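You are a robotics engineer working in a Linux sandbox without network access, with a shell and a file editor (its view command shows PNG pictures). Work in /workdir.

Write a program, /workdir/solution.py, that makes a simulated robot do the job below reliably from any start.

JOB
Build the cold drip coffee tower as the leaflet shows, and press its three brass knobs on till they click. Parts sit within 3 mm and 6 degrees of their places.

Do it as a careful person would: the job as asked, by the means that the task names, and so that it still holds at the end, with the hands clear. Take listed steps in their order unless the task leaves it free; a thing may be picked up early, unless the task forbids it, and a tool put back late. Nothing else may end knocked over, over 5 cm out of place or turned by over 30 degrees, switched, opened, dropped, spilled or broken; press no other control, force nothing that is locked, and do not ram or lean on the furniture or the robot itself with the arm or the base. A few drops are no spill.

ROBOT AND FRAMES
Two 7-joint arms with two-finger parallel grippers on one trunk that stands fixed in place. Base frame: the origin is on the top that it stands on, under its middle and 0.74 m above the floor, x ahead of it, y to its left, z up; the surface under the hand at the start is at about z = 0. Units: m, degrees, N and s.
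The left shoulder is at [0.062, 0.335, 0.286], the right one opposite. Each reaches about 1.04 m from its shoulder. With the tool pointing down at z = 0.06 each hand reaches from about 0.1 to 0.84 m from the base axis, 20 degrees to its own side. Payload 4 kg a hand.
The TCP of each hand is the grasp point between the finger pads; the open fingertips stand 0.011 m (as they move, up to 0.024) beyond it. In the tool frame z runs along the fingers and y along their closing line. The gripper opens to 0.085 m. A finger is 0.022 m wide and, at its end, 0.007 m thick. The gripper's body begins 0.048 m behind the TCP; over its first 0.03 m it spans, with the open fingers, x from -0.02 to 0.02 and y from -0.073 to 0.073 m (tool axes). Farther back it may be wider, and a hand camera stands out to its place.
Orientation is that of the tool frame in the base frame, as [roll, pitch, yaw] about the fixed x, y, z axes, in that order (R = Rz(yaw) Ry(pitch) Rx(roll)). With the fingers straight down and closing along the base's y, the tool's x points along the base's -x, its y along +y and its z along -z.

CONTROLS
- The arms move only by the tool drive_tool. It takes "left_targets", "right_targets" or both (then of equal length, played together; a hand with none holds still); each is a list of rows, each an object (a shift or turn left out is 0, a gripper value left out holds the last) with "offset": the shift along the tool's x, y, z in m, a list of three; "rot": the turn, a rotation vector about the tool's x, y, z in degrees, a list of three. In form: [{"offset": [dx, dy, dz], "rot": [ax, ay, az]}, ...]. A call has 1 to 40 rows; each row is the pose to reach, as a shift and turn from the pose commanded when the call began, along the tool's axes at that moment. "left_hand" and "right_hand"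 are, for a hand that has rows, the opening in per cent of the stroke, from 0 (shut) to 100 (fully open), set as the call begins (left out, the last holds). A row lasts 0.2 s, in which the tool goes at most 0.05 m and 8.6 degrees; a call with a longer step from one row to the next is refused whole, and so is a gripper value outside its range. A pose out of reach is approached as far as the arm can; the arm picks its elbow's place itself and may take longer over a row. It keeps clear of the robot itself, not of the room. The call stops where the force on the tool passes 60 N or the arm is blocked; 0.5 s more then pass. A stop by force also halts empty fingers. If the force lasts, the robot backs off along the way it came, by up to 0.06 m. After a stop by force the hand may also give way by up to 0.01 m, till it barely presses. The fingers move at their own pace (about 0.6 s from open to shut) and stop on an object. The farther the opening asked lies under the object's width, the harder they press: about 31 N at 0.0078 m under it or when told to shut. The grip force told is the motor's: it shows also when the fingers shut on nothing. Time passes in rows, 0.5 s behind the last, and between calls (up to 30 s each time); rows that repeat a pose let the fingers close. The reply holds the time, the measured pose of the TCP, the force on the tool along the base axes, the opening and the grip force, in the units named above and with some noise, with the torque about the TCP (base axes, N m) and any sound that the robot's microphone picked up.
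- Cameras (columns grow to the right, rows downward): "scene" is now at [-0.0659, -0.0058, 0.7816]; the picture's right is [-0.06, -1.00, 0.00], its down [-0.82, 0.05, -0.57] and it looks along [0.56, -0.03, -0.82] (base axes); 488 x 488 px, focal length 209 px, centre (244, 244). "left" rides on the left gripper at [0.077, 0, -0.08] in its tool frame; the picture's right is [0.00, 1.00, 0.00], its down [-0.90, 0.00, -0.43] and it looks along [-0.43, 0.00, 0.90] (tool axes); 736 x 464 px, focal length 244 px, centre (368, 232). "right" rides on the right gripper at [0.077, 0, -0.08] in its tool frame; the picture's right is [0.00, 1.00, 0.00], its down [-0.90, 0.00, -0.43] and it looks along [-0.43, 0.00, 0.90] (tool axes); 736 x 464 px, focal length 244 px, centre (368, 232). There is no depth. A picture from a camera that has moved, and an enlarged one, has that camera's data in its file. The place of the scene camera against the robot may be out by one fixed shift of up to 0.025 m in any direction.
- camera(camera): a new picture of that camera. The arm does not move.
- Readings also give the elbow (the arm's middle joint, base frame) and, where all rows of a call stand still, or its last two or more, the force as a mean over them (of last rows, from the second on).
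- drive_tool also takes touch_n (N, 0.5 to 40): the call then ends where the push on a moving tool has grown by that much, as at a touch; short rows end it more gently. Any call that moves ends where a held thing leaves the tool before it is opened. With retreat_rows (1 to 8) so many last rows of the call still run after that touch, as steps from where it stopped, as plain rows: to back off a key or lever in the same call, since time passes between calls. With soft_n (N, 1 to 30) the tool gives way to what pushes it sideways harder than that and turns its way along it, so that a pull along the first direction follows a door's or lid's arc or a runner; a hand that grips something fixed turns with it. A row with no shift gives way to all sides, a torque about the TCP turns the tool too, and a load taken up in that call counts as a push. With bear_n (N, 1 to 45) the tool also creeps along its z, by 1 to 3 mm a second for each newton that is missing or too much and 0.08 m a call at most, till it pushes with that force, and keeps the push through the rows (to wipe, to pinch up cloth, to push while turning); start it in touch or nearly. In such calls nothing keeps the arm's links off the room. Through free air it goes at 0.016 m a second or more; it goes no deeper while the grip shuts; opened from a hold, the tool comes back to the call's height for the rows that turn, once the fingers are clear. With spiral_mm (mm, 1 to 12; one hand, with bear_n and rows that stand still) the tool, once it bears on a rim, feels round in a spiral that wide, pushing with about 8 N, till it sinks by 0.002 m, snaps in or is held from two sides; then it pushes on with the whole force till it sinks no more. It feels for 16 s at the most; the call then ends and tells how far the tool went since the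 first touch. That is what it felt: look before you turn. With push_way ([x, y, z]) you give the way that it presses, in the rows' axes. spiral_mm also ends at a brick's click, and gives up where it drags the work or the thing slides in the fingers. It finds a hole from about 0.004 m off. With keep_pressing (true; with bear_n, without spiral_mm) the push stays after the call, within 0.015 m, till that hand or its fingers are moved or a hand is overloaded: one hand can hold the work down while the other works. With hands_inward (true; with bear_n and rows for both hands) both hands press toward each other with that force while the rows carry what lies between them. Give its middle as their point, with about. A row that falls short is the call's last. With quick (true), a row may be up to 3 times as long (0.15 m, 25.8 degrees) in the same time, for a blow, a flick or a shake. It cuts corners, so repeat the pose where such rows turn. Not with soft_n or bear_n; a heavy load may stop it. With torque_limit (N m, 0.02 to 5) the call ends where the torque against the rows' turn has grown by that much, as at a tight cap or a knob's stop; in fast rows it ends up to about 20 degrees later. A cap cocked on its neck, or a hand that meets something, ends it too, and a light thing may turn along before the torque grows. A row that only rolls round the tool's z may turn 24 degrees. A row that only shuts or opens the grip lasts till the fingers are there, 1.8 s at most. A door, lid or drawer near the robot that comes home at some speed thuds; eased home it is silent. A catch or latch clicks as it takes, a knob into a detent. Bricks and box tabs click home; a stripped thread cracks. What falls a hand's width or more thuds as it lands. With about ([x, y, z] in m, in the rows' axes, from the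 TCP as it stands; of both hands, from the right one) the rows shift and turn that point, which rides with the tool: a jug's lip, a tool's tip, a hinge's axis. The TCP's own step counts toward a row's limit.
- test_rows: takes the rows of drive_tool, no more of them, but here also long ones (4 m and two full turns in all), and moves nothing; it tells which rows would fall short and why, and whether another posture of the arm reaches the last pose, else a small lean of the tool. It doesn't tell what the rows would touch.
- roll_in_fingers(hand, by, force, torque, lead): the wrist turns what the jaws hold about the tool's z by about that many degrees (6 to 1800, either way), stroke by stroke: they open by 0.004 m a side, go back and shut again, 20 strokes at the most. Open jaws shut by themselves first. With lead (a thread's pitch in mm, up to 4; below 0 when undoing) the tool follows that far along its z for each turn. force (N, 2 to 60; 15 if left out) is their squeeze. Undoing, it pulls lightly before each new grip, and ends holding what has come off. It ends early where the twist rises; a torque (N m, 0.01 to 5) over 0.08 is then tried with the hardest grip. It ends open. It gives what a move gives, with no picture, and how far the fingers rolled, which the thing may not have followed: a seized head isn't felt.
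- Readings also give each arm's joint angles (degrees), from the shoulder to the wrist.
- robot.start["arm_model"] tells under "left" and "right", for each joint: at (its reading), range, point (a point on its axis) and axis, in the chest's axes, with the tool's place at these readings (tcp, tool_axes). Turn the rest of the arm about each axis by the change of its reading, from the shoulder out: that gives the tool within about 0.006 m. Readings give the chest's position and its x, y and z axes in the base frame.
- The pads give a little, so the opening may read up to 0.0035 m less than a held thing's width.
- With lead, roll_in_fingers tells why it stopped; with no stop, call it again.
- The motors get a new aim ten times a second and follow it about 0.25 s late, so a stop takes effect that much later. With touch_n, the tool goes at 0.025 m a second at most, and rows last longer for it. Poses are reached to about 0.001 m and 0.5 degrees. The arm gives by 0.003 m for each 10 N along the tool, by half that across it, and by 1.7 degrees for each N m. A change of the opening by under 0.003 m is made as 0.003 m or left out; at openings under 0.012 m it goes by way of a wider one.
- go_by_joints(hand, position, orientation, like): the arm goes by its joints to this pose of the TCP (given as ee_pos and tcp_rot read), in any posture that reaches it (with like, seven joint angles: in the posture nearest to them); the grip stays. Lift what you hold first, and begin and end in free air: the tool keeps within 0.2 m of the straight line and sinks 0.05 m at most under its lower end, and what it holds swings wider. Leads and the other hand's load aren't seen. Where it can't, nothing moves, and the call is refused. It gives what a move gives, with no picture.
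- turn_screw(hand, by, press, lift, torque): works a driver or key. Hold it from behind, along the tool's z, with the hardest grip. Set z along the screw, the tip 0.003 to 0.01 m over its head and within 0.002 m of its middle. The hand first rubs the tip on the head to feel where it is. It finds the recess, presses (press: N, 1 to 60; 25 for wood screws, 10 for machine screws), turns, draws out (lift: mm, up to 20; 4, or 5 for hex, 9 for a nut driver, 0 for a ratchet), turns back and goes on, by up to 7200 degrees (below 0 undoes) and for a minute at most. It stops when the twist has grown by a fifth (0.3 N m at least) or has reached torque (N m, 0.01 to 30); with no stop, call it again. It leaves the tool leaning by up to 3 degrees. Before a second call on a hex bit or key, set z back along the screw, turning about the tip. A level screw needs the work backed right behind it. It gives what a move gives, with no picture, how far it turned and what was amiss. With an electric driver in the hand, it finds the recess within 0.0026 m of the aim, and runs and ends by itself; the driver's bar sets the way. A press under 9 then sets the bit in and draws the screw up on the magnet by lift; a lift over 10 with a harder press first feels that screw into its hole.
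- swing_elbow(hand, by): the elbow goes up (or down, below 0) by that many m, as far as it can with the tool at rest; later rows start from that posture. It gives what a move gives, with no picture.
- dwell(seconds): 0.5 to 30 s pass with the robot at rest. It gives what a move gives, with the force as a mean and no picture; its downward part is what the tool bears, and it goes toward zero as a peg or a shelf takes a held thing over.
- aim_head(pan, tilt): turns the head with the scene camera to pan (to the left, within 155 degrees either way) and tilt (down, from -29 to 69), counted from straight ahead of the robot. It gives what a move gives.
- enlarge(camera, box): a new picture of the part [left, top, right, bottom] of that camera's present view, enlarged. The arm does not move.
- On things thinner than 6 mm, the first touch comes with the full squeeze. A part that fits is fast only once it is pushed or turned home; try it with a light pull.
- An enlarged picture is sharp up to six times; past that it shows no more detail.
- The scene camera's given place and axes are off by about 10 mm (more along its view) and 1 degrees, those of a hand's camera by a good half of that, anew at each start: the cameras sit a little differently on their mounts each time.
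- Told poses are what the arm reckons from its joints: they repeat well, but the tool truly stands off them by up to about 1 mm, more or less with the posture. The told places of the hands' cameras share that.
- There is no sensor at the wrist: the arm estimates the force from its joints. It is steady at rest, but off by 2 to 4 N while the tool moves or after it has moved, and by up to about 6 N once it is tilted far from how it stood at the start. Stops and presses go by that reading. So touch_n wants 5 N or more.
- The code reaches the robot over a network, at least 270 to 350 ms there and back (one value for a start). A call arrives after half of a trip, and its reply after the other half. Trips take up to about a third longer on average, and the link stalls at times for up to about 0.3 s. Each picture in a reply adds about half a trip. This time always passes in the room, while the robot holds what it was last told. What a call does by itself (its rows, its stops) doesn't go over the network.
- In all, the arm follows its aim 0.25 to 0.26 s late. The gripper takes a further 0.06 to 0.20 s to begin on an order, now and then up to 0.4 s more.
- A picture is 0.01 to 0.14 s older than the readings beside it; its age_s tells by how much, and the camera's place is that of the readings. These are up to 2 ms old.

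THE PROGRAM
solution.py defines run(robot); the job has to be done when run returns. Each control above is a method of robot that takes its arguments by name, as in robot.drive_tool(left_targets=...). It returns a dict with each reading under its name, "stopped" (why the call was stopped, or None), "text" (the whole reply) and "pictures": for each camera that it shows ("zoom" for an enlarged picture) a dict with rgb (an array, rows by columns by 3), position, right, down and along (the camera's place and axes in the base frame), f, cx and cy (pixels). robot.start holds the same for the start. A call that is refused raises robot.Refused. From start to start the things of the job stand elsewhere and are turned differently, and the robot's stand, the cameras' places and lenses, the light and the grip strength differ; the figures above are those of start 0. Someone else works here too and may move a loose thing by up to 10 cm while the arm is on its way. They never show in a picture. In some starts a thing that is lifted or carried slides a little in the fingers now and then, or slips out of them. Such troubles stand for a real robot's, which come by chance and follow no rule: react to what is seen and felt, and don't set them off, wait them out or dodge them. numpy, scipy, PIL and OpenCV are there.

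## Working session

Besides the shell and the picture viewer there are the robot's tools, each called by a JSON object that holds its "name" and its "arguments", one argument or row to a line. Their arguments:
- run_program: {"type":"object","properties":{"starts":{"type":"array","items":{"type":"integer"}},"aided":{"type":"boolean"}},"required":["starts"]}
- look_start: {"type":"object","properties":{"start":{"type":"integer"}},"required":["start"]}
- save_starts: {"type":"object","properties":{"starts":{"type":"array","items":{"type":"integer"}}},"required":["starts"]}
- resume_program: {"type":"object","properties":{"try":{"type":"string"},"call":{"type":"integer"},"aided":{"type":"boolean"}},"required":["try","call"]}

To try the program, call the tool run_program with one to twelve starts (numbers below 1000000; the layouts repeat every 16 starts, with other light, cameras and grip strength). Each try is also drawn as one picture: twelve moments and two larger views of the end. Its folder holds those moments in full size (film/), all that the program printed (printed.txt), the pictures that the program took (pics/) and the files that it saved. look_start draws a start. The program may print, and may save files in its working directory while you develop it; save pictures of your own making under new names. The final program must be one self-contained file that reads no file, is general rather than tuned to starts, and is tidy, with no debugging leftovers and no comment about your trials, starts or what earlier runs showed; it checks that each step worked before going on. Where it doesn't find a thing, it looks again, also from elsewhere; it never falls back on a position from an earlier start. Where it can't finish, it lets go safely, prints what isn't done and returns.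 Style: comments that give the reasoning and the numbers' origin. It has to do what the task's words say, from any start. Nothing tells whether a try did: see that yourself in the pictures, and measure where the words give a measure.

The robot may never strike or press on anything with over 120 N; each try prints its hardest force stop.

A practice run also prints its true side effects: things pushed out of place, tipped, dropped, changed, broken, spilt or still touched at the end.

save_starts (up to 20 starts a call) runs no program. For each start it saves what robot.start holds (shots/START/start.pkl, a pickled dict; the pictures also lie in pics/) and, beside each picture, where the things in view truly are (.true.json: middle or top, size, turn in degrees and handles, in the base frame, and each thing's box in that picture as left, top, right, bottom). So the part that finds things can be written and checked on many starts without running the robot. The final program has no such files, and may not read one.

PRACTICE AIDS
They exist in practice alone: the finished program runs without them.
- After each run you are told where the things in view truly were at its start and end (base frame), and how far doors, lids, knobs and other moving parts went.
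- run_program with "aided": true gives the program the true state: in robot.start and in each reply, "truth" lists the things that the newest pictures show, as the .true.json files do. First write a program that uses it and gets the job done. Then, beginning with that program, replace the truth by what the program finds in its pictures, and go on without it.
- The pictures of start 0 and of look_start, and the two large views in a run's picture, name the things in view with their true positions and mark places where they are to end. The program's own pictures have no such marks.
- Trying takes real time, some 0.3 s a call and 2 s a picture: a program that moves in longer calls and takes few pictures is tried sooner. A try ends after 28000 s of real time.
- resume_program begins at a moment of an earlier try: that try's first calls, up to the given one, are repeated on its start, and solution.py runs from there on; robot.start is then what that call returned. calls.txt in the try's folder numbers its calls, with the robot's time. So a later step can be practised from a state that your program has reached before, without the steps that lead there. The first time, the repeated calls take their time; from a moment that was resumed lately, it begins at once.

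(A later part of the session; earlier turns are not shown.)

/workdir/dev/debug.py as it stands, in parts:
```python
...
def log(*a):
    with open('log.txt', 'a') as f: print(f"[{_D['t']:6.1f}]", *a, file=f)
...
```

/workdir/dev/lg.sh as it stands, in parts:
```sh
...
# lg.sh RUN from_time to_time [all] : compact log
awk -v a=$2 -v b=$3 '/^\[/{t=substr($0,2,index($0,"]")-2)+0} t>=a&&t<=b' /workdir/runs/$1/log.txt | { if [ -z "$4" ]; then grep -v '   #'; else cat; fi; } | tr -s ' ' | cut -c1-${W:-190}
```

```bash
cd /workdir/dev; cat > ev.sh <<'EOF'
#!/bin/bash
# ev.sh RUN t0 t1 : events only
awk -v a=$2 -v b=$3 '/^\[/{t=substr($0,2,index($0,"]")-2)+0} t>=a&&t<=b' /workdir/runs/$1/log.txt | grep -v '   #' | awk '/SEARCH/{printf "%s",$0; getline x; print " ::" x; next} /^ /{next} /FIT[0-9]+ \[[0-9]+, /{if ($0!~/\] 0\.[0-4]/) next} /=====/{next} {print}' | tr -s ' ' | cut -c1-${W:-200}
EOF
chmod +x ev.sh; grep -n "FAULT drop" ../runs/018_start{74,75,81}/log.txt | tr -s ' '; ./ev.sh 018_start75 130 1500
```

```text
../runs/018_start74/log.txt:193:[ 342.9] FAULT drop short post 74 [168.7 29.1 116.9]
../runs/018_start74/log.txt:294:[ 579.0] FAULT drop shelf 74 [204.2 113.5 68.2]
../runs/018_start74/log.txt:438:[1004.7] FAULT drop knob 0 [310.1 -4.4 164.4]
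../runs/018_start75/log.txt:103:[ 186.9] FAULT drop long post 70 [ 610.1 -315.4 115.4]
../runs/018_start81/log.txt:119:[ 226.4] FAULT drop shelf 72 [203.6 186.4 70.3]
../runs/018_start81/log.txt:217:[ 407.9] FAULT drop short post 69 [216.3 41.1 128.5]
../runs/018_start81/log.txt:331:[ 625.8] FAULT drop knob 49 [340.6 101.8 67.2]
../runs/018_start81/log.txt:579:[1243.9] FAULT drop needle 64 [328.9 88.5 102.5]
[ 134.8] FIT6 [21] 0.75 moved [-0.5 -1. -0.7] long post [ 475.6 -132. 124.5] tilt 0.0 err [-1.4 -1. -0.5] true tilt 0
[ 134.8] FIT7 [21] 0.88 moved [0.3 0.2 0.1] base [ 500.1 -107.7 25.1] tilt 0.2 
[ 139.9] LOWER True [ 0. -0.5 -0.5]
[ 143.4] FIT8 [22] 0.87 moved [-0.4 0.1 -0.9] long post [ 475.7 -131.6 89.6] tilt 0.4 err [-0.3 -0.6 -1.4] true tilt 0
[ 143.4] PLAN long post [ 586.3 -325.5 71.4] tilt 0.1 err [-0.7 -0.5 0.4] true tilt 0 cost 1.61 hold 0.0 w 16 pitch 0 HOME take tilt 0 head 180 leave tilt 0 head 135 1.4s
[ 148.4] FIT9 [23] 0.89 moved [-0.1 0.1 -0.6] long post [ 586.3 -325.4 70.8] tilt 0.1 err [-0.7 -0.4 -0.2] true tilt 0
[ 160.5] FIT10 [24] 0.71 moved [-0.2 0.7 -0.9] long post [477.7 -61.6 123.5] tilt 0.6 err [-1.3 1.4 -0.5] true tilt 0
[ 160.5] FIT11 [24] 0.87 moved [ 0.1 0.2 -0.1] base [ 500.2 -107.5 24.9] tilt 0.1 
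[ 165.7] LOWER True [-0.3 0.8 -0.6]
[ 169.3] FIT12 [25] 0.87 moved [-0. -0.1 -0.6] long post [477.5 -62.3 89.9] tilt 0.4 err [-0.5 -0.3 -1.1] true tilt 0
[ 169.3] PLAN long post [ 625.2 -364.5 71. ] tilt 0.1 err [-0.8 -0.5 -0. ] true tilt 0 cost 0.84 hold 0.0 w 16 pitch 0 HOME take tilt 0 head -180 leave tilt 0 head 135 0.5s
[ 174.3] FIT13 [26] 0.92 moved [-0.1 0.4 -0.4] long post [ 625.1 -364.1 70.6] tilt 0.0 err [-0.9 -0.1 -0.4] true tilt 0
[ 186.9] FAULT drop long post 70 [ 610.1 -315.4 115.4]
[ 191.5] PRINT long post: it slipped out of the fingers
[ 211.2] SEARCH long post [27, 28, 29] 24.7s :: 0.73 long post [ 562.3 -323.5 17.2] tilt 89.7 err [-0.7 -0.5 1.2] true tilt 90 
[ 255.8] SEARCH long post [30, 31, 32] 19.0s :: 0.57 long post [ 564.2 -348.3 16.4] tilt 89.7 err [ 1.2 -25.3 0.4] true tilt 90
[ 295.5] SEARCH long post [33, 34, 35] 33.5s :: 0.37 long post [ 741. -393.8 48.6] tilt 90.1 err [178. -70.8 32.6] true tilt 90
[ 295.5] FIT17 [33, 34, 35] 0.37 moved [0. 0. 0.] long post [ 741. -393.8 48.6] tilt 90.1 err [178. -70.8 32.6] true tilt 90
[ 346.2] SEARCH long post [36, 37, 38] 14.8s :: 0.49 long post [ 400.6 -191.5 7.3] tilt 90.0 err [-75.4 -60.5 -83.7] true tilt 0
[ 346.2] FIT18 [36, 37, 38] 0.49 moved [0. 0. 0.] long post [ 400.6 -191.5 7.3] tilt 90.0 err [-75.4 -60.5 -83.7] true tilt 0
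[ 385.0] SEARCH long post [39, 40, 41, 42, 43, 44] 144.0s :: 0.77 long post [-66.9 4.2 62.7] tilt 21.5 err [-544.9 66.2 -28.3] true tilt 0 
[ 431.3] SEARCH long post [45, 46, 47] 11.1s :: 0.42 long post [ 980.3 -340.3 58.6] tilt 138.3 err [417.3 -17.3 42.6] true tilt 90
[ 431.3] FIT30 [45, 46, 47] 0.42 moved [0. 0. 0.] long post [ 980.3 -340.3 58.6] tilt 138.3 err [417.3 -17.3 42.6] true tilt 90
[ 462.9] SEARCH long post [48, 49, 50] 14.3s :: 0.42 long post [ 387.7 -360.7 7.4] tilt 84.9 err [-175.3 -37.7 -8.6] true tilt 90
[ 462.9] FIT31 [48, 49, 50] 0.44 moved [0. 0. 0.] long post [ 387.7 -360.7 7.4] tilt 84.9 err [-175.3 -37.7 -8.6] true tilt 90
[ 502.6] SEARCH long post [51, 52, 53, 54, 55, 56] 180.4s :: 0.66 long post [ 446.9 -448.4 12.3] tilt 87.3 err [-116.1 -125.4 -3.7] true tilt 90 
[ 548.8] SEARCH long post [57, 58, 59] 17.4s :: 0.43 long post [ 451.2 -465.2 16.7] tilt 91.1 err [-111.8 -142.2 0.7] true tilt 90
[ 548.8] FIT44 [57, 58, 59] 0.42 moved [0. 0. 0.] long post [ 451.2 -465.2 16.7] tilt 91.1 err [-111.8 -142.2 0.7] true tilt 90
[ 587.8] SEARCH long post [60, 61, 62] 15.8s :: 0.37 long post [ 343.8 -333.2 57.7] tilt 161.4 err [-219.2 -10.2 41.7] true tilt 90
[ 587.8] FIT45 [60, 61, 62] 0.36 moved [0. 0. 0.] long post [ 343.8 -333.2 57.7] tilt 161.4 err [-219.2 -10.2 41.7] true tilt 90
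[ 625.7] SEARCH long post [63, 64, 65] 17.5s :: 0.37 long post [621.6 133.5 68.2] tilt 154.1 err [143.6 195.5 -22.8] true tilt 0
[ 625.7] FIT46 [63, 64, 65] 0.37 moved [0. 0. 0.] long post [621.6 133.5 68.2] tilt 154.1 err [143.6 195.5 -22.8] true tilt 0
[ 625.7] PLAN long post [ 564.2 -348.3 16.4] tilt 89.7 err [ 1.2 -25.3 0.4] true tilt 90 cost 16.72 hold 4.4 w 16 pitch 45 HOME take tilt 45 head 95 leave tilt 45 head -45 1.3s
[ 656.0] FIT47 [66] 0.60 moved [-0.1 2.1 0.3] long post [ 564.1 -346.3 16.6] tilt 89.3 err [ 1.1 -23.3 0.6] true tilt 90
[ 680.4] FIT48 [67] 0.65 moved [ 1.6 -1.6 6.8] long post [ 546.6 -131.1 135.4] tilt 2.1 err [ 1.6 -2.1 30.4] true tilt 179
[ 680.4] FIT49 [67] 0.92 moved [-0.4 -0.1 0.2] base [ 499.9 -107.6 25.2] tilt 0.1 
[ 684.3] LOWER False [-0.5 -0.4 44.9]
[ 686.3] FIT50 [68] 0.64 moved [-0.3 -0.4 1.6] long post [ 546.1 -129.2 135.9] tilt 1.0 err [ 1.1 -1.2 30.9] true tilt 178
[ 686.3] FIT51 [68] 0.91 moved [ 0.4 -0. 0.2] base [ 500.2 -107.6 25.2] tilt 0.2 
[ 690.7] LOWER False [-0.8 -0.7 34. ]
[ 692.7] FIT52 [69] 0.46 moved [0. 0. 0.] long post [ 546. -130.7 125.9] tilt 0.4 err [ 1. -1.7 18.9] true tilt 177
[ 692.7] FIT53 [69] 0.42 moved [0. 0. 0.] long post [ 546. -130.7 125.9] tilt 0.4 err [ 1. -1.7 18.9] true tilt 177
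[ 692.7] FIT54 [69] 0.93 moved [-0.2 -0.1 0.1] base [ 500. -107.7 25.1] tilt 0.1 
[ 697.5] LOWER False [-0.4 0.6 34.1]
[ 699.8] FIT55 [70] 0.51 moved [ 0.5 -0.4 16.9] long post [ 545.5 -130.7 142.4] tilt 0.9 err [ 1.5 -2.7 35.4] true tilt 177
[ 699.8] FIT56 [70] 0.91 moved [0.2 0.1 0.3] base [ 500.2 -107.6 25.3] tilt 0.2 
[ 703.7] LOWER False [ 0.1 0.1 50.8]
[ 705.8] FIT57 [71] 0.63 moved [ 0.5 -1.4 11.5] long post [ 546.6 -130.3 151.5] tilt 1.0 err [ 0.6 -3.3 46.5] true tilt 174
[ 705.8] FIT58 [71] 0.94 moved [-0.4 -0.1 0.1] base [ 499.8 -107.7 25.1] tilt 0.1 
[ 710.0] LOWER False [ 0.6 -0.7 42.7]
[ 712.0] FIT59 [72] 0.49 moved [0. 0. 0.] long post [ 544.2 -128.7 132.5] tilt 0.8 err [-0.8 0.3 43.5] true tilt 166
[ 712.0] FIT60 [72] 0.72 moved [ 2.4 -2.2 4.5] long post [ 546.6 -130.9 137. ] tilt 33.1 err [ 1.6 -1.9 48. ] true tilt 166
[ 712.0] FIT61 [72] 0.95 moved [0.4 0.1 0.3] base [ 500.2 -107.6 25.3] tilt 0.2 
[ 718.8] FIT62 [73] 0.42 moved [0. 0. 0.] long post [ 546.4 -130.6 125.1] tilt 0.1 err [-15.6 16.4 42.1] true tilt 133
[ 718.8] FIT63 [73] 0.55 moved [ -5.5 5.9 -12.2] long post [ 540.9 -124.7 112.9] tilt 26.2 err [-21.1 22.3 29.9] true tilt 133
[ 718.8] FIT64 [73] 0.95 moved [ 0.1 -0. 0.3] base [ 500.3 -107.7 25.3] tilt 0.2 
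[ 724.3] FIT65 [74] 0.54 moved [-2.1 2.4 -3.9] long post [ 543.4 -127.2 122.3] tilt 2.8 err [-12.6 12.8 36.3] true tilt 160
[ 724.3] FIT66 [74] 0.85 moved [-0.1 -0.1 0.2] base [ 500.2 -107.8 25.2] tilt 0.2 
[ 728.6] LOWER False [-0.2 0.3 10.6]
[ 730.8] FIT67 [75] 0.52 moved [-1.8 1.9 -7. ] long post [ 543.8 -128.1 117.8] tilt 2.2 err [-16.2 16.9 28.8] true tilt 156
[ 730.8] FIT68 [75] 0.89 moved [-0.1 -0.1 0.3] base [ 500. -107.8 25.3] tilt 0.2 
[ 735.7] LOWER True [0.6 0.2 1.7]
[ 739.3] FIT69 [76] 0.31 moved [0. 0. 0.] long post [ 545.3 -130.4 90.5] tilt 0.0 err [-13.7 14.6 29.5] true tilt 145
[ 739.3] PRINT long post: it is not seen in its place
[ 763.1] FIT70 [77, 78, 79] 0.27 moved [0. 0. 0.] long post [ 545.3 -130.4 90.5] tilt 0.0 err [-13.7 14.6 29.5] true tilt 145
[ 763.1] SEARCH long post [77, 78, 79] 29.5s :: 0.50 long post [ 414.2 -205. 7.1] tilt 90.4 err [-61.8 -74. -83.9] true tilt 0 
[ 812.6] SEARCH long post [80, 81, 82] 15.9s :: 0.36 long post [ 401.1 -191.7 7.5] tilt 90.0 err [-74.9 -60.7 -83.5] true tilt 0
[ 812.6] FIT72 [80, 81, 82] 0.39 moved [0. 0. 0.] long post [ 401.1 -191.7 7.5] tilt 90.0 err [-74.9 -60.7 -83.5] true tilt 0
[ 849.5] SEARCH long post [83, 84, 85] 17.0s :: 0.44 long post [ 486.3 -276.7 7.2] tilt 90.1 err [ -72.7 -131.7 -53.8] true tilt 145
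[ 849.5] FIT73 [83, 84, 85] 0.44 moved [0. 0. 0.] long post [ 486.3 -276.7 7.2] tilt 90.1 err [ -72.7 -131.7 -53.8] true tilt 145
[ 887.0] SEARCH long post [86, 87, 88] 51.5s :: 0.38 long post [532. -63.9 86.9] tilt 176.7 err [54. -1.9 -4.1] true tilt 0
[ 887.0] FIT74 [86, 87, 88] 0.38 moved [0. 0. 0.] long post [532. -63.9 86.9] tilt 176.7 err [54. -1.9 -4.1] true tilt 0
[ 939.7] SEARCH long post [89, 90, 91, 92, 93, 94] 156.1s :: 0.68 long post [ 976. -366.5 12. ] tilt 88.3 err [ 417. -221.5 -49. ] true tilt 145 
[ 985.9] SEARCH long post [95, 96, 97] 10.6s :: 0.40 long post [ 992. -353.8 33.9] tilt 123.0 err [ 433. -208.8 -27.1] true tilt 145
[ 985.9] FIT86 [95, 96, 97] 0.42 moved [0. 0. 0.] long post [ 992. -353.8 33.9] tilt 123.0 err [ 433. -208.8 -27.1] true tilt 145
[1017.0] SEARCH long post [98, 99, 100] 17.3s :: 0.40 long post [ 828.6 -524.5 2.6] tilt 90.2 err [ 269.6 -379.5 -58.4] true tilt 145
[1017.0] FIT87 [98, 99, 100] 0.40 moved [0. 0. 0.] long post [ 828.6 -524.5 2.6] tilt 90.2 err [ 269.6 -379.5 -58.4] true tilt 145
[1055.7] SEARCH long post [101, 102, 103] 34.7s :: 0.38 long post [ 812.8 -318.5 25.1] tilt 89.4 err [ 253.8 -173.5 -35.9] true tilt 145
[1055.7] FIT88 [101, 102, 103] 0.36 moved [0. 0. 0.] long post [ 812.8 -318.5 25.1] tilt 89.4 err [ 253.8 -173.5 -35.9] true tilt 145
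[1109.2] SEARCH long post [104, 105, 106, 107, 108, 109] 165.0s :: 0.74 long post [ 412. -387. 8.5] tilt 91.6 err [ -64. -256. -82.5] true tilt 0 
[1155.1] SEARCH long post [110, 111, 112] 14.0s :: 0.50 long post [ 393.9 -418.7 69.1] tilt 27.3 err [ -82.1 -287.7 -21.9] true tilt 0
[1191.1] SEARCH long post [113, 114, 115] 14.5s :: 0.34 long post [624.2 140.3 52.6] tilt 153.8 err [146.2 202.3 -38.4] true tilt 0
[1191.1] FIT102 [113, 114, 115] 0.34 moved [0. 0. 0.] long post [624.2 140.3 52.6] tilt 153.8 err [146.2 202.3 -38.4] true tilt 0
[1225.2] SEARCH long post [116, 117, 118] 14.7s :: 0.35 long post [ 335. -349.6 67.7] tilt 21.0 err [-141. -218.6 -23.3] true tilt 0
[1225.2] FIT103 [116, 117, 118] 0.38 moved [0. 0. 0.] long post [ 335. -349.6 67.7] tilt 21.0 err [-141. -218.6 -23.3] true tilt 0
[1225.2] PLAN long post [ 394. -418.6 69.2] tilt 27.4 err [ -82. -287.6 -21.8] true tilt 0 cost 35.09 hold 14.8 w 16 pitch 45 HOME take tilt 18 head -156 leave tilt 45 head 145 13.2s
[1260.2] FIT104 [119] 0.42 moved [0. 0. 0.] long post [ 394. -418.6 69.2] tilt 27.4 err [ -82. -287.6 -21.8] true tilt 0
[1260.2] PRINT long post: it is no longer where it was
[1276.1] SEARCH long post [120, 121, 122] 16.9s :: 0.51 long post [ 323.3 -374.6 13.7] tilt 92.1 err [-152.7 -243.6 -77.3] true tilt 0 
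[1312.5] SEARCH long post [123, 124, 125] 14.4s :: 0.39 long post [ 302.5 -371.2 60.1] tilt 159.5 err [-173.5 -240.2 -30.9] true tilt 0
[1312.5] FIT105 [123, 124, 125] 0.39 moved [0. 0. 0.] long post [ 302.5 -371.2 60.1] tilt 159.5 err [-173.5 -240.2 -30.9] true tilt 0
[1347.7] SEARCH long post [126, 127, 128] 15.5s :: 0.52 long post [ 462.4 -486.3 13.1] tilt 90.1 err [ -96.6 -341.3 -47.9] true tilt 145
[1383.6] SEARCH long post [129, 130, 131] 13.3s :: 0.49 long post [ 387.5 -361.1 5.1] tilt 90.2 err [ -88.5 -230.1 -85.9] true tilt 0
[1383.6] FIT107 [129, 130, 131] 0.49 moved [0. 0. 0.] long post [ 387.5 -361.1 5.1] tilt 90.2 err [ -88.5 -230.1 -85.9] true tilt 0
[1418.7] SEARCH long post [132, 133, 134, 135, 136, 137] 168.2s :: 0.72 long post [-67.1 4.5 62.6] tilt 20.6 err [-545.1 66.5 -28.4] true tilt 0 
[1464.9] SEARCH long post [138, 139, 140] 15.1s :: 0.41 long post [ 991.4 -345. 41.4] tilt 138.3 err [ 432.4 -200. -19.6] true tilt 145
[1464.9] FIT119 [138, 139, 140] 0.41 moved [0. 0. 0.] long post [ 991.4 -345. 41.4] tilt 138.3 err [ 432.4 -200. -19.6] true tilt 145
```

```bash
cd /workdir; ls; wc -l src/*; cat build.sh; ls runs | tail -30
```

```text
build.sh
dev
pics
runs
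shots
solution.py
src
src_v014b
src_v015
src_v017
src_v018
start0
tab.py
  116 src/10_geometry.py
  265 src/20_kit.py
   54 src/30_hand.py
  257 src/40_vision.py
  158 src/45_search.py
  243 src/50_planning.py
  135 src/60_arm.py
  256 src/70_table.py
  293 src/80_job.py
 1777 total
#!/bin/bash
# build.sh            -> final solution.py ; build.sh dbg [extra files] -> with logging
cd /workdir; cat src/[0-9]*.py > solution.py
if [ "$1" = dbg ]; then shift; cat dev/debug.py "$@" >> solution.py; fi
python -c "import ast;ast.parse(open('solution.py').read())"; wc -l solution.py; awk 'length>100{print FILENAME": "FNR}' src/*.py
016_start54
016_start55
016_start56
016_start57
016_start58
016_start59
016_start60
016_start61
016_start62
016_start63
017_start64
017_start65
017_start66
017_start67
017_start68
017_start69
017_start70
017_start71
017_start72
017_start73
018_start65
018_start68
018_start74
018_start75
018_start76
018_start77
018_start78
018_start79
018_start80
018_start81
```

```bash
cd /workdir; cat src/10_geometry.py src/20_kit.py src/30_hand.py
```

```text
"""Builds the cold drip coffee tower with the right arm and the camera on its hand.

Every part is known by its shape and colour alone. It is found by laying its edges over the
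pictures, looked at again just before the grip, measured in the hand above its place, lowered
till it touches, and checked in a picture once it is let go. A part that has been moved or has
slipped out of the fingers is searched for and taken again.

Lengths are in metres and angles in degrees unless a comment says otherwise.
"""
import re
from collections import namedtuple
from contextlib import suppress
from functools import cached_property, lru_cache
from itertools import product

import cv2
import numpy as np
from scipy.spatial import cKDTree
from scipy.spatial.transform import Rotation

MM = 0.001
EAST, NORTH, UP = np.eye(3)


# ------------------------------------------------------------------------------------ geometry

def norm(v):
    return np.linalg.norm(v, axis=-1)


def unit(v):
    return v / (norm(v)[..., None] + 1e-12)


def turn(vector):
    """The rotation matrix of a rotation vector in degrees."""
    return Rotation.from_rotvec(vector, degrees=True).as_matrix()


def turn_vector(matrix):
    return Rotation.from_matrix(matrix).as_rotvec(degrees=True)


def angle(a, b):
    return np.degrees(np.arccos(np.clip((unit(a) * unit(b)).sum(-1), -1, 1)))


def swing(a, b):
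    """The shortest rotation that takes direction a to direction b."""
    axis = np.cross(a, b)
    if norm(axis) < 1e-9:
        axis = np.cross(a, np.eye(3)[np.argmin(np.abs(a))])
    return turn(unit(axis) * angle(a, b))


def bearing(v):
    return np.degrees(np.arctan2(v[..., 1], v[..., 0]))


def towards(degrees):
    """The level direction of a bearing."""
    return turn(UP * degrees)[:, 0]


def level(v):
    return v * [1, 1, 0]


def wrap(degrees):
    return (degrees + 180) % 360 - 180


def spaced(low, high, step):
    return np.linspace(low, high, int(np.ceil((high - low) / step - 1e-6)) + 1)


def grid(*axes):
    return np.stack(np.meshgrid(*axes, indexing='ij'), -1).reshape(-1, len(axes))


class Pose:
    """A place p and the axes R (as columns) of one frame in another, or an array of such."""

    def __init__(self, p, R=np.eye(3)):
        self.p = np.array(p, float)
        self.R = R

    def __matmul__(self, other):
        return Pose(self.p + (self.R @ other.p[..., None])[..., 0], self.R @ other.R)

    def __getitem__(self, index):
        return Pose(self.p[index], self.R[index])

    @property
    def axis(self):
        return self.R[..., 2]

    def inverse(self):
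        return Pose(-self.p @ self.R, self.R.T)

    def out(self, points):
        return points @ self.R.T + self.p

    def into(self, points):
        return (points - self.p) @ self.R

    def shifted(self, shift):
        return Pose(self.p + shift, self.R)

    def turned(self, rotation, pivot):
        return Pose(pivot + rotation @ (self.p - pivot), rotation @ self.R)


def stacked(poses):
    return Pose([pose.p for pose in poses], np.array([pose.R for pose in poses]))


# ------------------------------------------------------------------------------------- the kit

MAT = 8 * MM  # top of the mat that the kit is laid out on; the table is z = 0

# Colours against the white of the mat, as ranges of green/red, blue/red and brightness. The
# ranges span each material's look from shadow to highlight.
BRASS = (0.60, 0.92), (0.00, 0.42), (0.20, 1.60)
WOOD = (0.62, 0.84), (0.30, 0.60), (0.40, 1.30)
AMBER = (0.35, 0.85), (0.00, 0.75), (0.20, 1.00)
BROWN = (0.55, 0.85), (0.35, 0.75), (0.12, 0.65)
BLUE = (1.08, 2.50), (1.15, 4.00), (0.25, 1.30)
GREEN = (1.15, 1.80), (1.05, 1.60), (0.12, 0.60)
RED = (0.10, 0.62), (0.10, 0.65), (0.15, 1.30)
BLACK = (0.70, 1.40), (0.70, 1.60), (0.00, 0.35)
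STEEL = (0.82, 1.15), (0.65, 1.20), (0.15, 1.60)
CLEAR = (0.92, 1.40), (0.65, 1.40), (0.20, 1.20)
WHITE = (0.95, 1.06), (0.90, 1.12), (0.70, 1.30)


def circle(x, y, r, z, step):
    count = max(16, int(2 * np.pi * r / step))
    a = (np.arange(count) + 0.5) * 2 * np.pi / count
    cos, sin, zero = np.cos(a), np.sin(a), np.zeros(count)
    return np.c_[x + r * cos, y + r * sin, z + zero], np.c_[-sin, cos, zero]


def segment(a, b, step):
    a, b = np.array(a), np.array(b)
    count = max(3, int(norm(b - a) / step))
    share = (np.arange(count)[:, None] + 0.5) / count
    return a + share * (b - a), np.tile(unit(b - a), (count, 1))


def joined(curves):
    return tuple(np.vstack([np.zeros((0, 3))] + [curve[i] for curve in curves]) for i in (0, 1))


def between_heights(points, rays, z0, z1):
    """The stretch of each ray (0 at the point, 1 at the eye) that lies between two heights."""
    rise = rays[:, 2:] + 1e-12
    a, b = (z0 - points[:, 2:]) / rise, (z1 - points[:, 2:]) / rise
    return np.maximum(np.minimum(a, b), 0), np.minimum(np.maximum(a, b), 1)


class Shape:
    """A round part, in its own frame: origin at the foot, z up its axis. Sizes are in mm.

    drums are (radius, bottom, top); rings are further edges, as (radius, height). A glass also
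    shows the rings in inner, and the far half of those in floor. key is the drum that has the
    part's colour. grips are where the fingers can hold it: (width, bottom, top, best height).
    fallen lists the tilts at which the part comes to rest after a fall. Edges under the height
    sunk are left out, as the part may stand that deep in a holder.
    """
    round = True
    grip_y = 0
    SKIN = 0.3 * MM  # so deep a ray must cut into the bulk to count as blocked

    def __init__(self, name, colour, drums, rings=(), inner=(), floor=(), key=0, grips=(),
                 fallen=(90,), sunk=-1):
        self.name, self.colour, self.glass = name, colour, bool(inner)
        self.grips = np.array(grips) * MM
        self.fallen, self.sunk = fallen, sunk * MM
        self.drums = np.array([(0, 0, *drum) for drum in drums]) * MM
        rings = list(rings) + [(r, z) for r, *ends in drums for z in ends]
        self.height = max(z for _, z in rings) * MM
        self.radius = self.drums[:, 2].max()
        self.step = min(max(self.height, 2 * self.radius) / 13, 4 * MM)  # along an edge
        self.inside = min([z for _, z in floor] or [3]) * MM  # where things in a glass would lie
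        self.rims, self.inner, self.floor = (
            joined([circle(0, 0, r * MM, z * MM, self.step) for r, z in some])
            for some in (rings, inner, floor))
        self.middle = UP * self.height / 2
        # Points well inside the key drum show its colour from whichever side it is seen.
        r, z0, z1 = self.drums[key, 2:]
        self.patch = circle(0, 0, 0.55 * r, 0, 1)[0][::2]
        self.patch[:, 2] = z0 + (z1 - z0) * np.tile([0.25, 0.6, 0.4, 0.75], 2)

    def edges(self, eye):
        """Points on the edges that can be seen from the eye, and the edges' directions."""
        curves = [self.rims]
        for x, y, r, z0, z1 in self.drums:
            away = np.hypot(eye[0] - x, eye[1] - y)
            if z1 - z0 > 6 * MM and away > 2 * r:
                for side in (-1, 1):
                    a = np.arctan2(eye[1] - y, eye[0] - x) + side * np.arccos(r / away)
                    u, v = x + r * np.cos(a), y + r * np.sin(a)
                    curves.append(segment([u, v, z0], [u, v, z1], self.step))
        points, directions = joined(curves)
        seen = ~self.hides(points, eye) & (points[:, 2] > self.sunk)
        far = self.floor[0] @ level(eye) < 0
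        return joined([(points[seen], directions[seen]), self.inner,
                       (self.floor[0][far], self.floor[1][far])])

    def hides(self, points, eye):
        """Which of the points the part's bulk hides from the eye (all in the part's frame)."""
        rays = eye - points
        x, y, r, z0, z1 = self.drums.T
        first, last = between_heights(points, rays, z0 + self.SKIN, z1 - self.SKIN)
        u, v, du, dv = points[:, :1] - x, points[:, 1:2] - y, rays[:, :1], rays[:, 1:2]
        nearest = np.clip(-(u * du + v * dv) / (du * du + dv * dv + 1e-12), first, last)
        inside = np.hypot(u + nearest * du, v + nearest * dv) < r - self.SKIN
        return (inside & (last > first)).any(1)

    @cached_property
    def skin(self):
        """Points 1.5 mm apart on the surface, for the map of heights. A glass is open above."""
        step, curves = 1.5 * MM, [self.rims]
        for x, y, r, z0, z1 in self.drums:
            curves += [circle(x, y, r, z, step) for z in spaced(z0, z1, step)]
            for z in [z0] if self.glass else [z0, z1]:
                curves += [circle(x, y, inner, z, step) for inner in spaced(0, r, step)]
        return joined(curves)[0]


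class Plate(Shape):
    """A slab with round corners, sizes in mm. Its origin lies under the tower's axis, x runs
    along its long side and y towards the third post. holes are (x, y, radius), pins are drums
    (x, y, radius, bottom, top) and rings are (x, y, radius, height)."""
    round = glass = False
    grip_y = 39.5 * MM  # a shelf is held by the bridge between its big hole and its back edge
    sunk, step = -MM, 4 * MM
    inner = floor = joined([])

    def __init__(self, name, colour, size, holes=(), pins=(), rings=(), grips=()):
        self.name, self.colour = name, colour
        self.grips = np.array(grips) * MM
        self.half, self.front, self.back, self.corner, self.thick = np.array(size) * MM
        self.holes = np.reshape(holes, (-1, 3)) * MM
        self.drums = np.reshape(pins, (-1, 5)) * MM
        curves = [circle(*np.array(ring) * MM, self.step) for ring in rings]
        curves += [circle(x, y, r, z, self.step) for x, y, r, _, z in self.drums]
        # A hole has a 1 mm chamfer at its top.
        curves += [circle(x, y, r + wider, z, self.step) for x, y, r in self.holes
                   for wider, z in ((0, 0), (0, self.thick - MM), (MM, self.thick))]
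        self.rims = joined(curves + self.outline(0) + self.outline(self.thick))
        self.height = max([self.thick, *self.drums[:, 4]])
        self.middle = np.array([0, (self.front + self.back) / 2, self.height / 2])
        self.radius, self.inside = (self.back - self.front) / 2, self.thick
        self.patch = grid(np.array([-0.7, -0.5, 0.5, 0.7]) * self.half,
                          [0.6 * self.front, 0.6 * self.back], [self.thick])

    def outline(self, z):
        w, y0, y1, c = self.half, self.front, self.back, self.corner
        points, directions = circle(0, 0, c, z, self.step)
        points[:, 0] += np.sign(points[:, 0]) * (w - c)
        points[:, 1] += np.where(points[:, 1] > 0, y1 - c, y0 + c)
        return ([(points, directions)]
                + [segment([c - w, y, z], [w - c, y, z], self.step) for y in (y0, y1)]
                + [segment([x, y0 + c, z], [x, y1 - c, z], self.step) for x in (-w, w)])

    def covers(self, x, y, inset):
        c = self.corner
        out_x = np.maximum(np.abs(x) - self.half + c, 0)
        out_y = np.maximum(np.maximum(y - self.back, self.front - y) + c, 0)
        solid = np.hypot(out_x, out_y) < c - inset
        for u, v, r in self.holes:
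            solid &= np.hypot(x - u, y - v) > r + inset
        return solid

    def hides(self, points, eye):
        rays = eye - points
        first, last = between_heights(points, rays, self.SKIN, self.thick - MM)
        along = first + (last - first) * np.array([0, 0.15, 0.5, 1])
        solid = self.covers(points[:, :1] + along * rays[:, :1],
                            points[:, 1:2] + along * rays[:, 1:2], self.SKIN)
        return (solid & (last > first)).any(1) | Shape.hides(self, points, eye)

    @cached_property
    def skin(self):
        step = 1.5 * MM
        points = grid(spaced(-self.half, self.half, step), spaced(self.front, self.back, step),
                      [0, self.thick])
        pins = [circle(x, y, inner, z, step)[0] for x, y, r, _, z in self.drums
                for inner in spaced(0, r, step)]
        return np.vstack([points[self.covers(points[:, 0], points[:, 1], 0)], *pins])


# The kit's sizes in mm, measured in close pictures.
PINS = (0, 46), (48, -4), (-48, -4)
BASE = Plate('base', GREEN, (75, -50, 74, 10, 20), pins=[(x, y, 3.7, 20, 34) for x, y in PINS],
             rings=[(0, 0, 30, 20)])
SHELF = Plate('shelf', WOOD, (62, -36, 60, 8, 10), [(0, 0, 22)] + [(x, y, 4.5) for x, y in PINS],
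              grips=[(41, 0, 10, 5)])
SHELF_HOLE = Shape('hole', WOOD, [(56, 9, 10)], inner=[(22, 9), (23, 10)], sunk=11)
BEAKER = Shape('beaker', CLEAR, [(28, 0, 84)], inner=[(25.5, 84), (28, 25), (28, 45), (28, 65)],
               grips=[(56, 0, 84, 60)], fallen=(90, 180))
LONG_POST = Shape('long post', STEEL, [(8, 0, 100), (4, 100, 123.5)], [(2.7, 125)],
                  grips=[(16, 0, 100, 78)])
SHORT_POST = Shape('short post', BLACK, [(8, 0, 84), (4, 84, 104.5)], [(2.7, 106)],
                   grips=[(16, 0, 84, 66)])
CUP = Shape('cup', AMBER, [(20, 0, 16), (27, 16, 62)], inner=[(24.5, 62)],
            floor=[(18.5, 19), (24.5, 19)], key=1, grips=[(54, 16, 62, 45)], fallen=(90, 180))
SIEVE = Shape('sieve', BLACK, [(22.5, 0, 2.5), (3, 2.5, 43), (7, 43, 57)], [(6, 58)], key=2,
              grips=[(14, 43, 57, 54.5), (6, 3, 43, 30)], fallen=(106,))
KNOB = Shape('knob', BRASS, [(9, 0, 16)], [(6, 19), (5.2, 0), (4.1, 0.2)],
             grips=[(18, 0, 16, 13.5)], fallen=(90, 135, 180))
BOWL = Shape('bowl', BLUE, [(20, 0, 16), (29, 16, 76)], inner=[(26.5, 76), (7.5, 20)],
             floor=[(18, 19), (26.5, 19)], key=1, grips=[(58, 16, 76, 56)], fallen=(90, 180))
NEEDLE = Shape('needle', RED, [(3, 0, 56), (7, 56, 69)], [(6, 70)], key=1,
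               grips=[(14, 56, 69, 67), (6, 0, 56, 40)], fallen=(86,), sunk=21)
LID = Shape('lid', BROWN, [(25.5, 0, 7), (29, 7, 11), (8, 11, 26.5)], [(6.5, 28)], key=1,
            grips=[(16, 11, 26.5, 24), (58, 7, 11, 9)], fallen=(143, 180))

# What parts are laid out on, with its shift along the part's x. These holders stay on the mat,
# in the hand's way, when their part is gone.
PEG = Shape('peg', STEEL, [(4, 0, 15)])
BLOCK = Plate('block', WOOD, (11.7, -11.7, 11.7, 3, 22), [(0, 0, 3.5)])
RAIL = Plate('rail', STEEL, (5, -25, 49, 1, 14))
HOLDERS = {LONG_POST: [(PEG, 0)], SHORT_POST: [(PEG, 0)],
           NEEDLE: [(BLOCK, 0)], SHELF: [(RAIL, -44 * MM), (RAIL, 44 * MM)]}

# The leaflet's steps. place is the part's foot, in mm from the base's foot under the recess; on
# is what it lines up with, and entry is how many mm it travels over or into what takes it.
Step = namedtuple('Step', 'shape place on entry')
STEPS = [Step(BEAKER, (0, 0, 15), BASE, 6),
         *[Step(LONG_POST, (*pin, 20), BASE, 15) for pin in PINS],
         Step(SHELF, (0, 0, 120), BASE, 25),
         Step(CUP, (0, 0, 114), SHELF, 16),
         Step(SIEVE, (0, 0, 133), CUP, 43),
         *[Step(SHORT_POST, (*pin, 130), SHELF, 15) for pin in PINS],
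         Step(SHELF, (0, 0, 214), SHELF, 22),
         *[Step(KNOB, (*pin, 224), SHELF, 12) for pin in PINS],
         Step(BOWL, (0, 0, 208), SHELF, 16),
         Step(NEEDLE, (0, 0, 212), BOWL, 16),
         Step(LID, (0, 0, 277), BOWL, 7)]


class Thing:
    """One part of the kit, and where it is believed to be."""

    def __init__(self, shape, pose):
        self.shape, self.pose = shape, pose

    @property
    def middle(self):
        return self.pose.out(self.shape.middle)

    @property
    def ends(self):
        shape = self.shape
        return self.pose.out(shape.middle + np.outer((-1, 1), shape.middle if shape.round
                                                     else EAST * shape.half))

    @property
    def tilt(self):
        return angle(self.pose.axis, UP)

    @property
    def skin(self):
        return self.pose.out(self.shape.skin)

    def hides(self, points, eye):
        """Edges are too faint through a glass's wall to count, but not through its mouth."""
        shape, points, eye = self.shape, self.pose.into(points), self.pose.into(eye)
        hidden = shape.hides(points, eye)
        if shape.glass:
            ends = between_heights(points, eye - points, 0, shape.height)
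            first, last = (norm(level(points + end * (eye - points))) for end in ends)
            hidden &= (first > shape.radius) | (last > shape.radius - 2.5 * MM)
        return hidden

    def contains(self, points):
        points = self.pose.into(points)
        return self.shape.hides(points, points + UP * 0.1 * MM)

# ------------------------------------------------------------------------------------ the hand

STROKE = 0.085
PAD = 11 * MM  # half the width of a finger

# The rest of the hand in mm of the tool frame, from pictures of it, with 3 mm added all round.
HAND_BOXES = [((-23, -45, -107), (23, 45, -47)),  # palm
              ((60, -16, -121), (102, 16, -75)),  # camera
              ((34, -16, -131), (71, 16, -102)),  # its strut
              ((-59, -19, -125), (-31, 19, -82)),  # plug
              ((34, -49, -173), (82, 49, -140))]  # the wrist's own camera
HAND_DRUMS = [(41, -260, -101), (53, -360, -257)]  # flange and wrist, as (radius, from, to)


def tip_reach(opening):
    """How far the fingertips stand beyond the TCP: they swing on 57 mm links, from the stated
    11 mm when open to 24 mm when nearly shut."""
    return np.sqrt(0.057 ** 2 - (opening / 2 - 0.005) ** 2) - 0.032


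def finger_boxes(opening):
    """Pads, their backs, and the links of both fingers, as boxes (low corner, high corner) in
    the tool frame. Sizes from the gripper's data and from pictures of the hand."""
    y, tip = opening / 2, tip_reach(opening)
    one = [(PAD, y, y + 0.007, tip - 0.038, tip),
           (0.007, y, y + 0.013, tip - 0.038, tip - 0.014),
           (0.014, y, y + 0.020, tip - 0.060, tip - 0.036),
           (0.014, y, min(y + 0.038, 0.073), -0.090, tip - 0.043),
           (0.020, min(y, 0.020), max(y + 0.012, 0.030), -0.090, tip - 0.058)]
    return np.array([[[-x, min(s * y0, s * y1), z0], [x, max(s * y0, s * y1), z1]]
                     for x, y0, y1, z0, z1 in one for s in (-1, 1)])


def boxes_hide(boxes, points, eye):
    rays = (eye - points)[:, None] + 1e-12
    a, b = (boxes[:, 0] - points[:, None]) / rays, (boxes[:, 1] - points[:, None]) / rays
    first, last = np.minimum(a, b).max(2), np.maximum(a, b).min(2)
    return (np.minimum(last, 1) > np.maximum(first, 0.005)).any(1)


@lru_cache(maxsize=None)
def hand_points(opening, width):
    """Points on the hand's surface in the tool frame, while it shuts from opening to width."""
    def faces(low, high, step):
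        points = grid(*[spaced(a, b, step) for a, b in zip(low, high)])
        return points[(np.isclose(points, low) | np.isclose(points, high)).any(1)]

    longer = UP * (tip_reach(width) - tip_reach(opening))
    points = [faces(low, high + longer, 3 * MM) for low, high in finger_boxes(opening)]
    points += [faces(low, high, 6 * MM) for low, high in np.array(HAND_BOXES) * MM]
    points += [circle(0, 0, r, z, 6 * MM)[0] for r, z0, z1 in np.array(HAND_DRUMS) * MM
               for z in spaced(z0, z1, 6 * MM)]
    return np.vstack(points)
```

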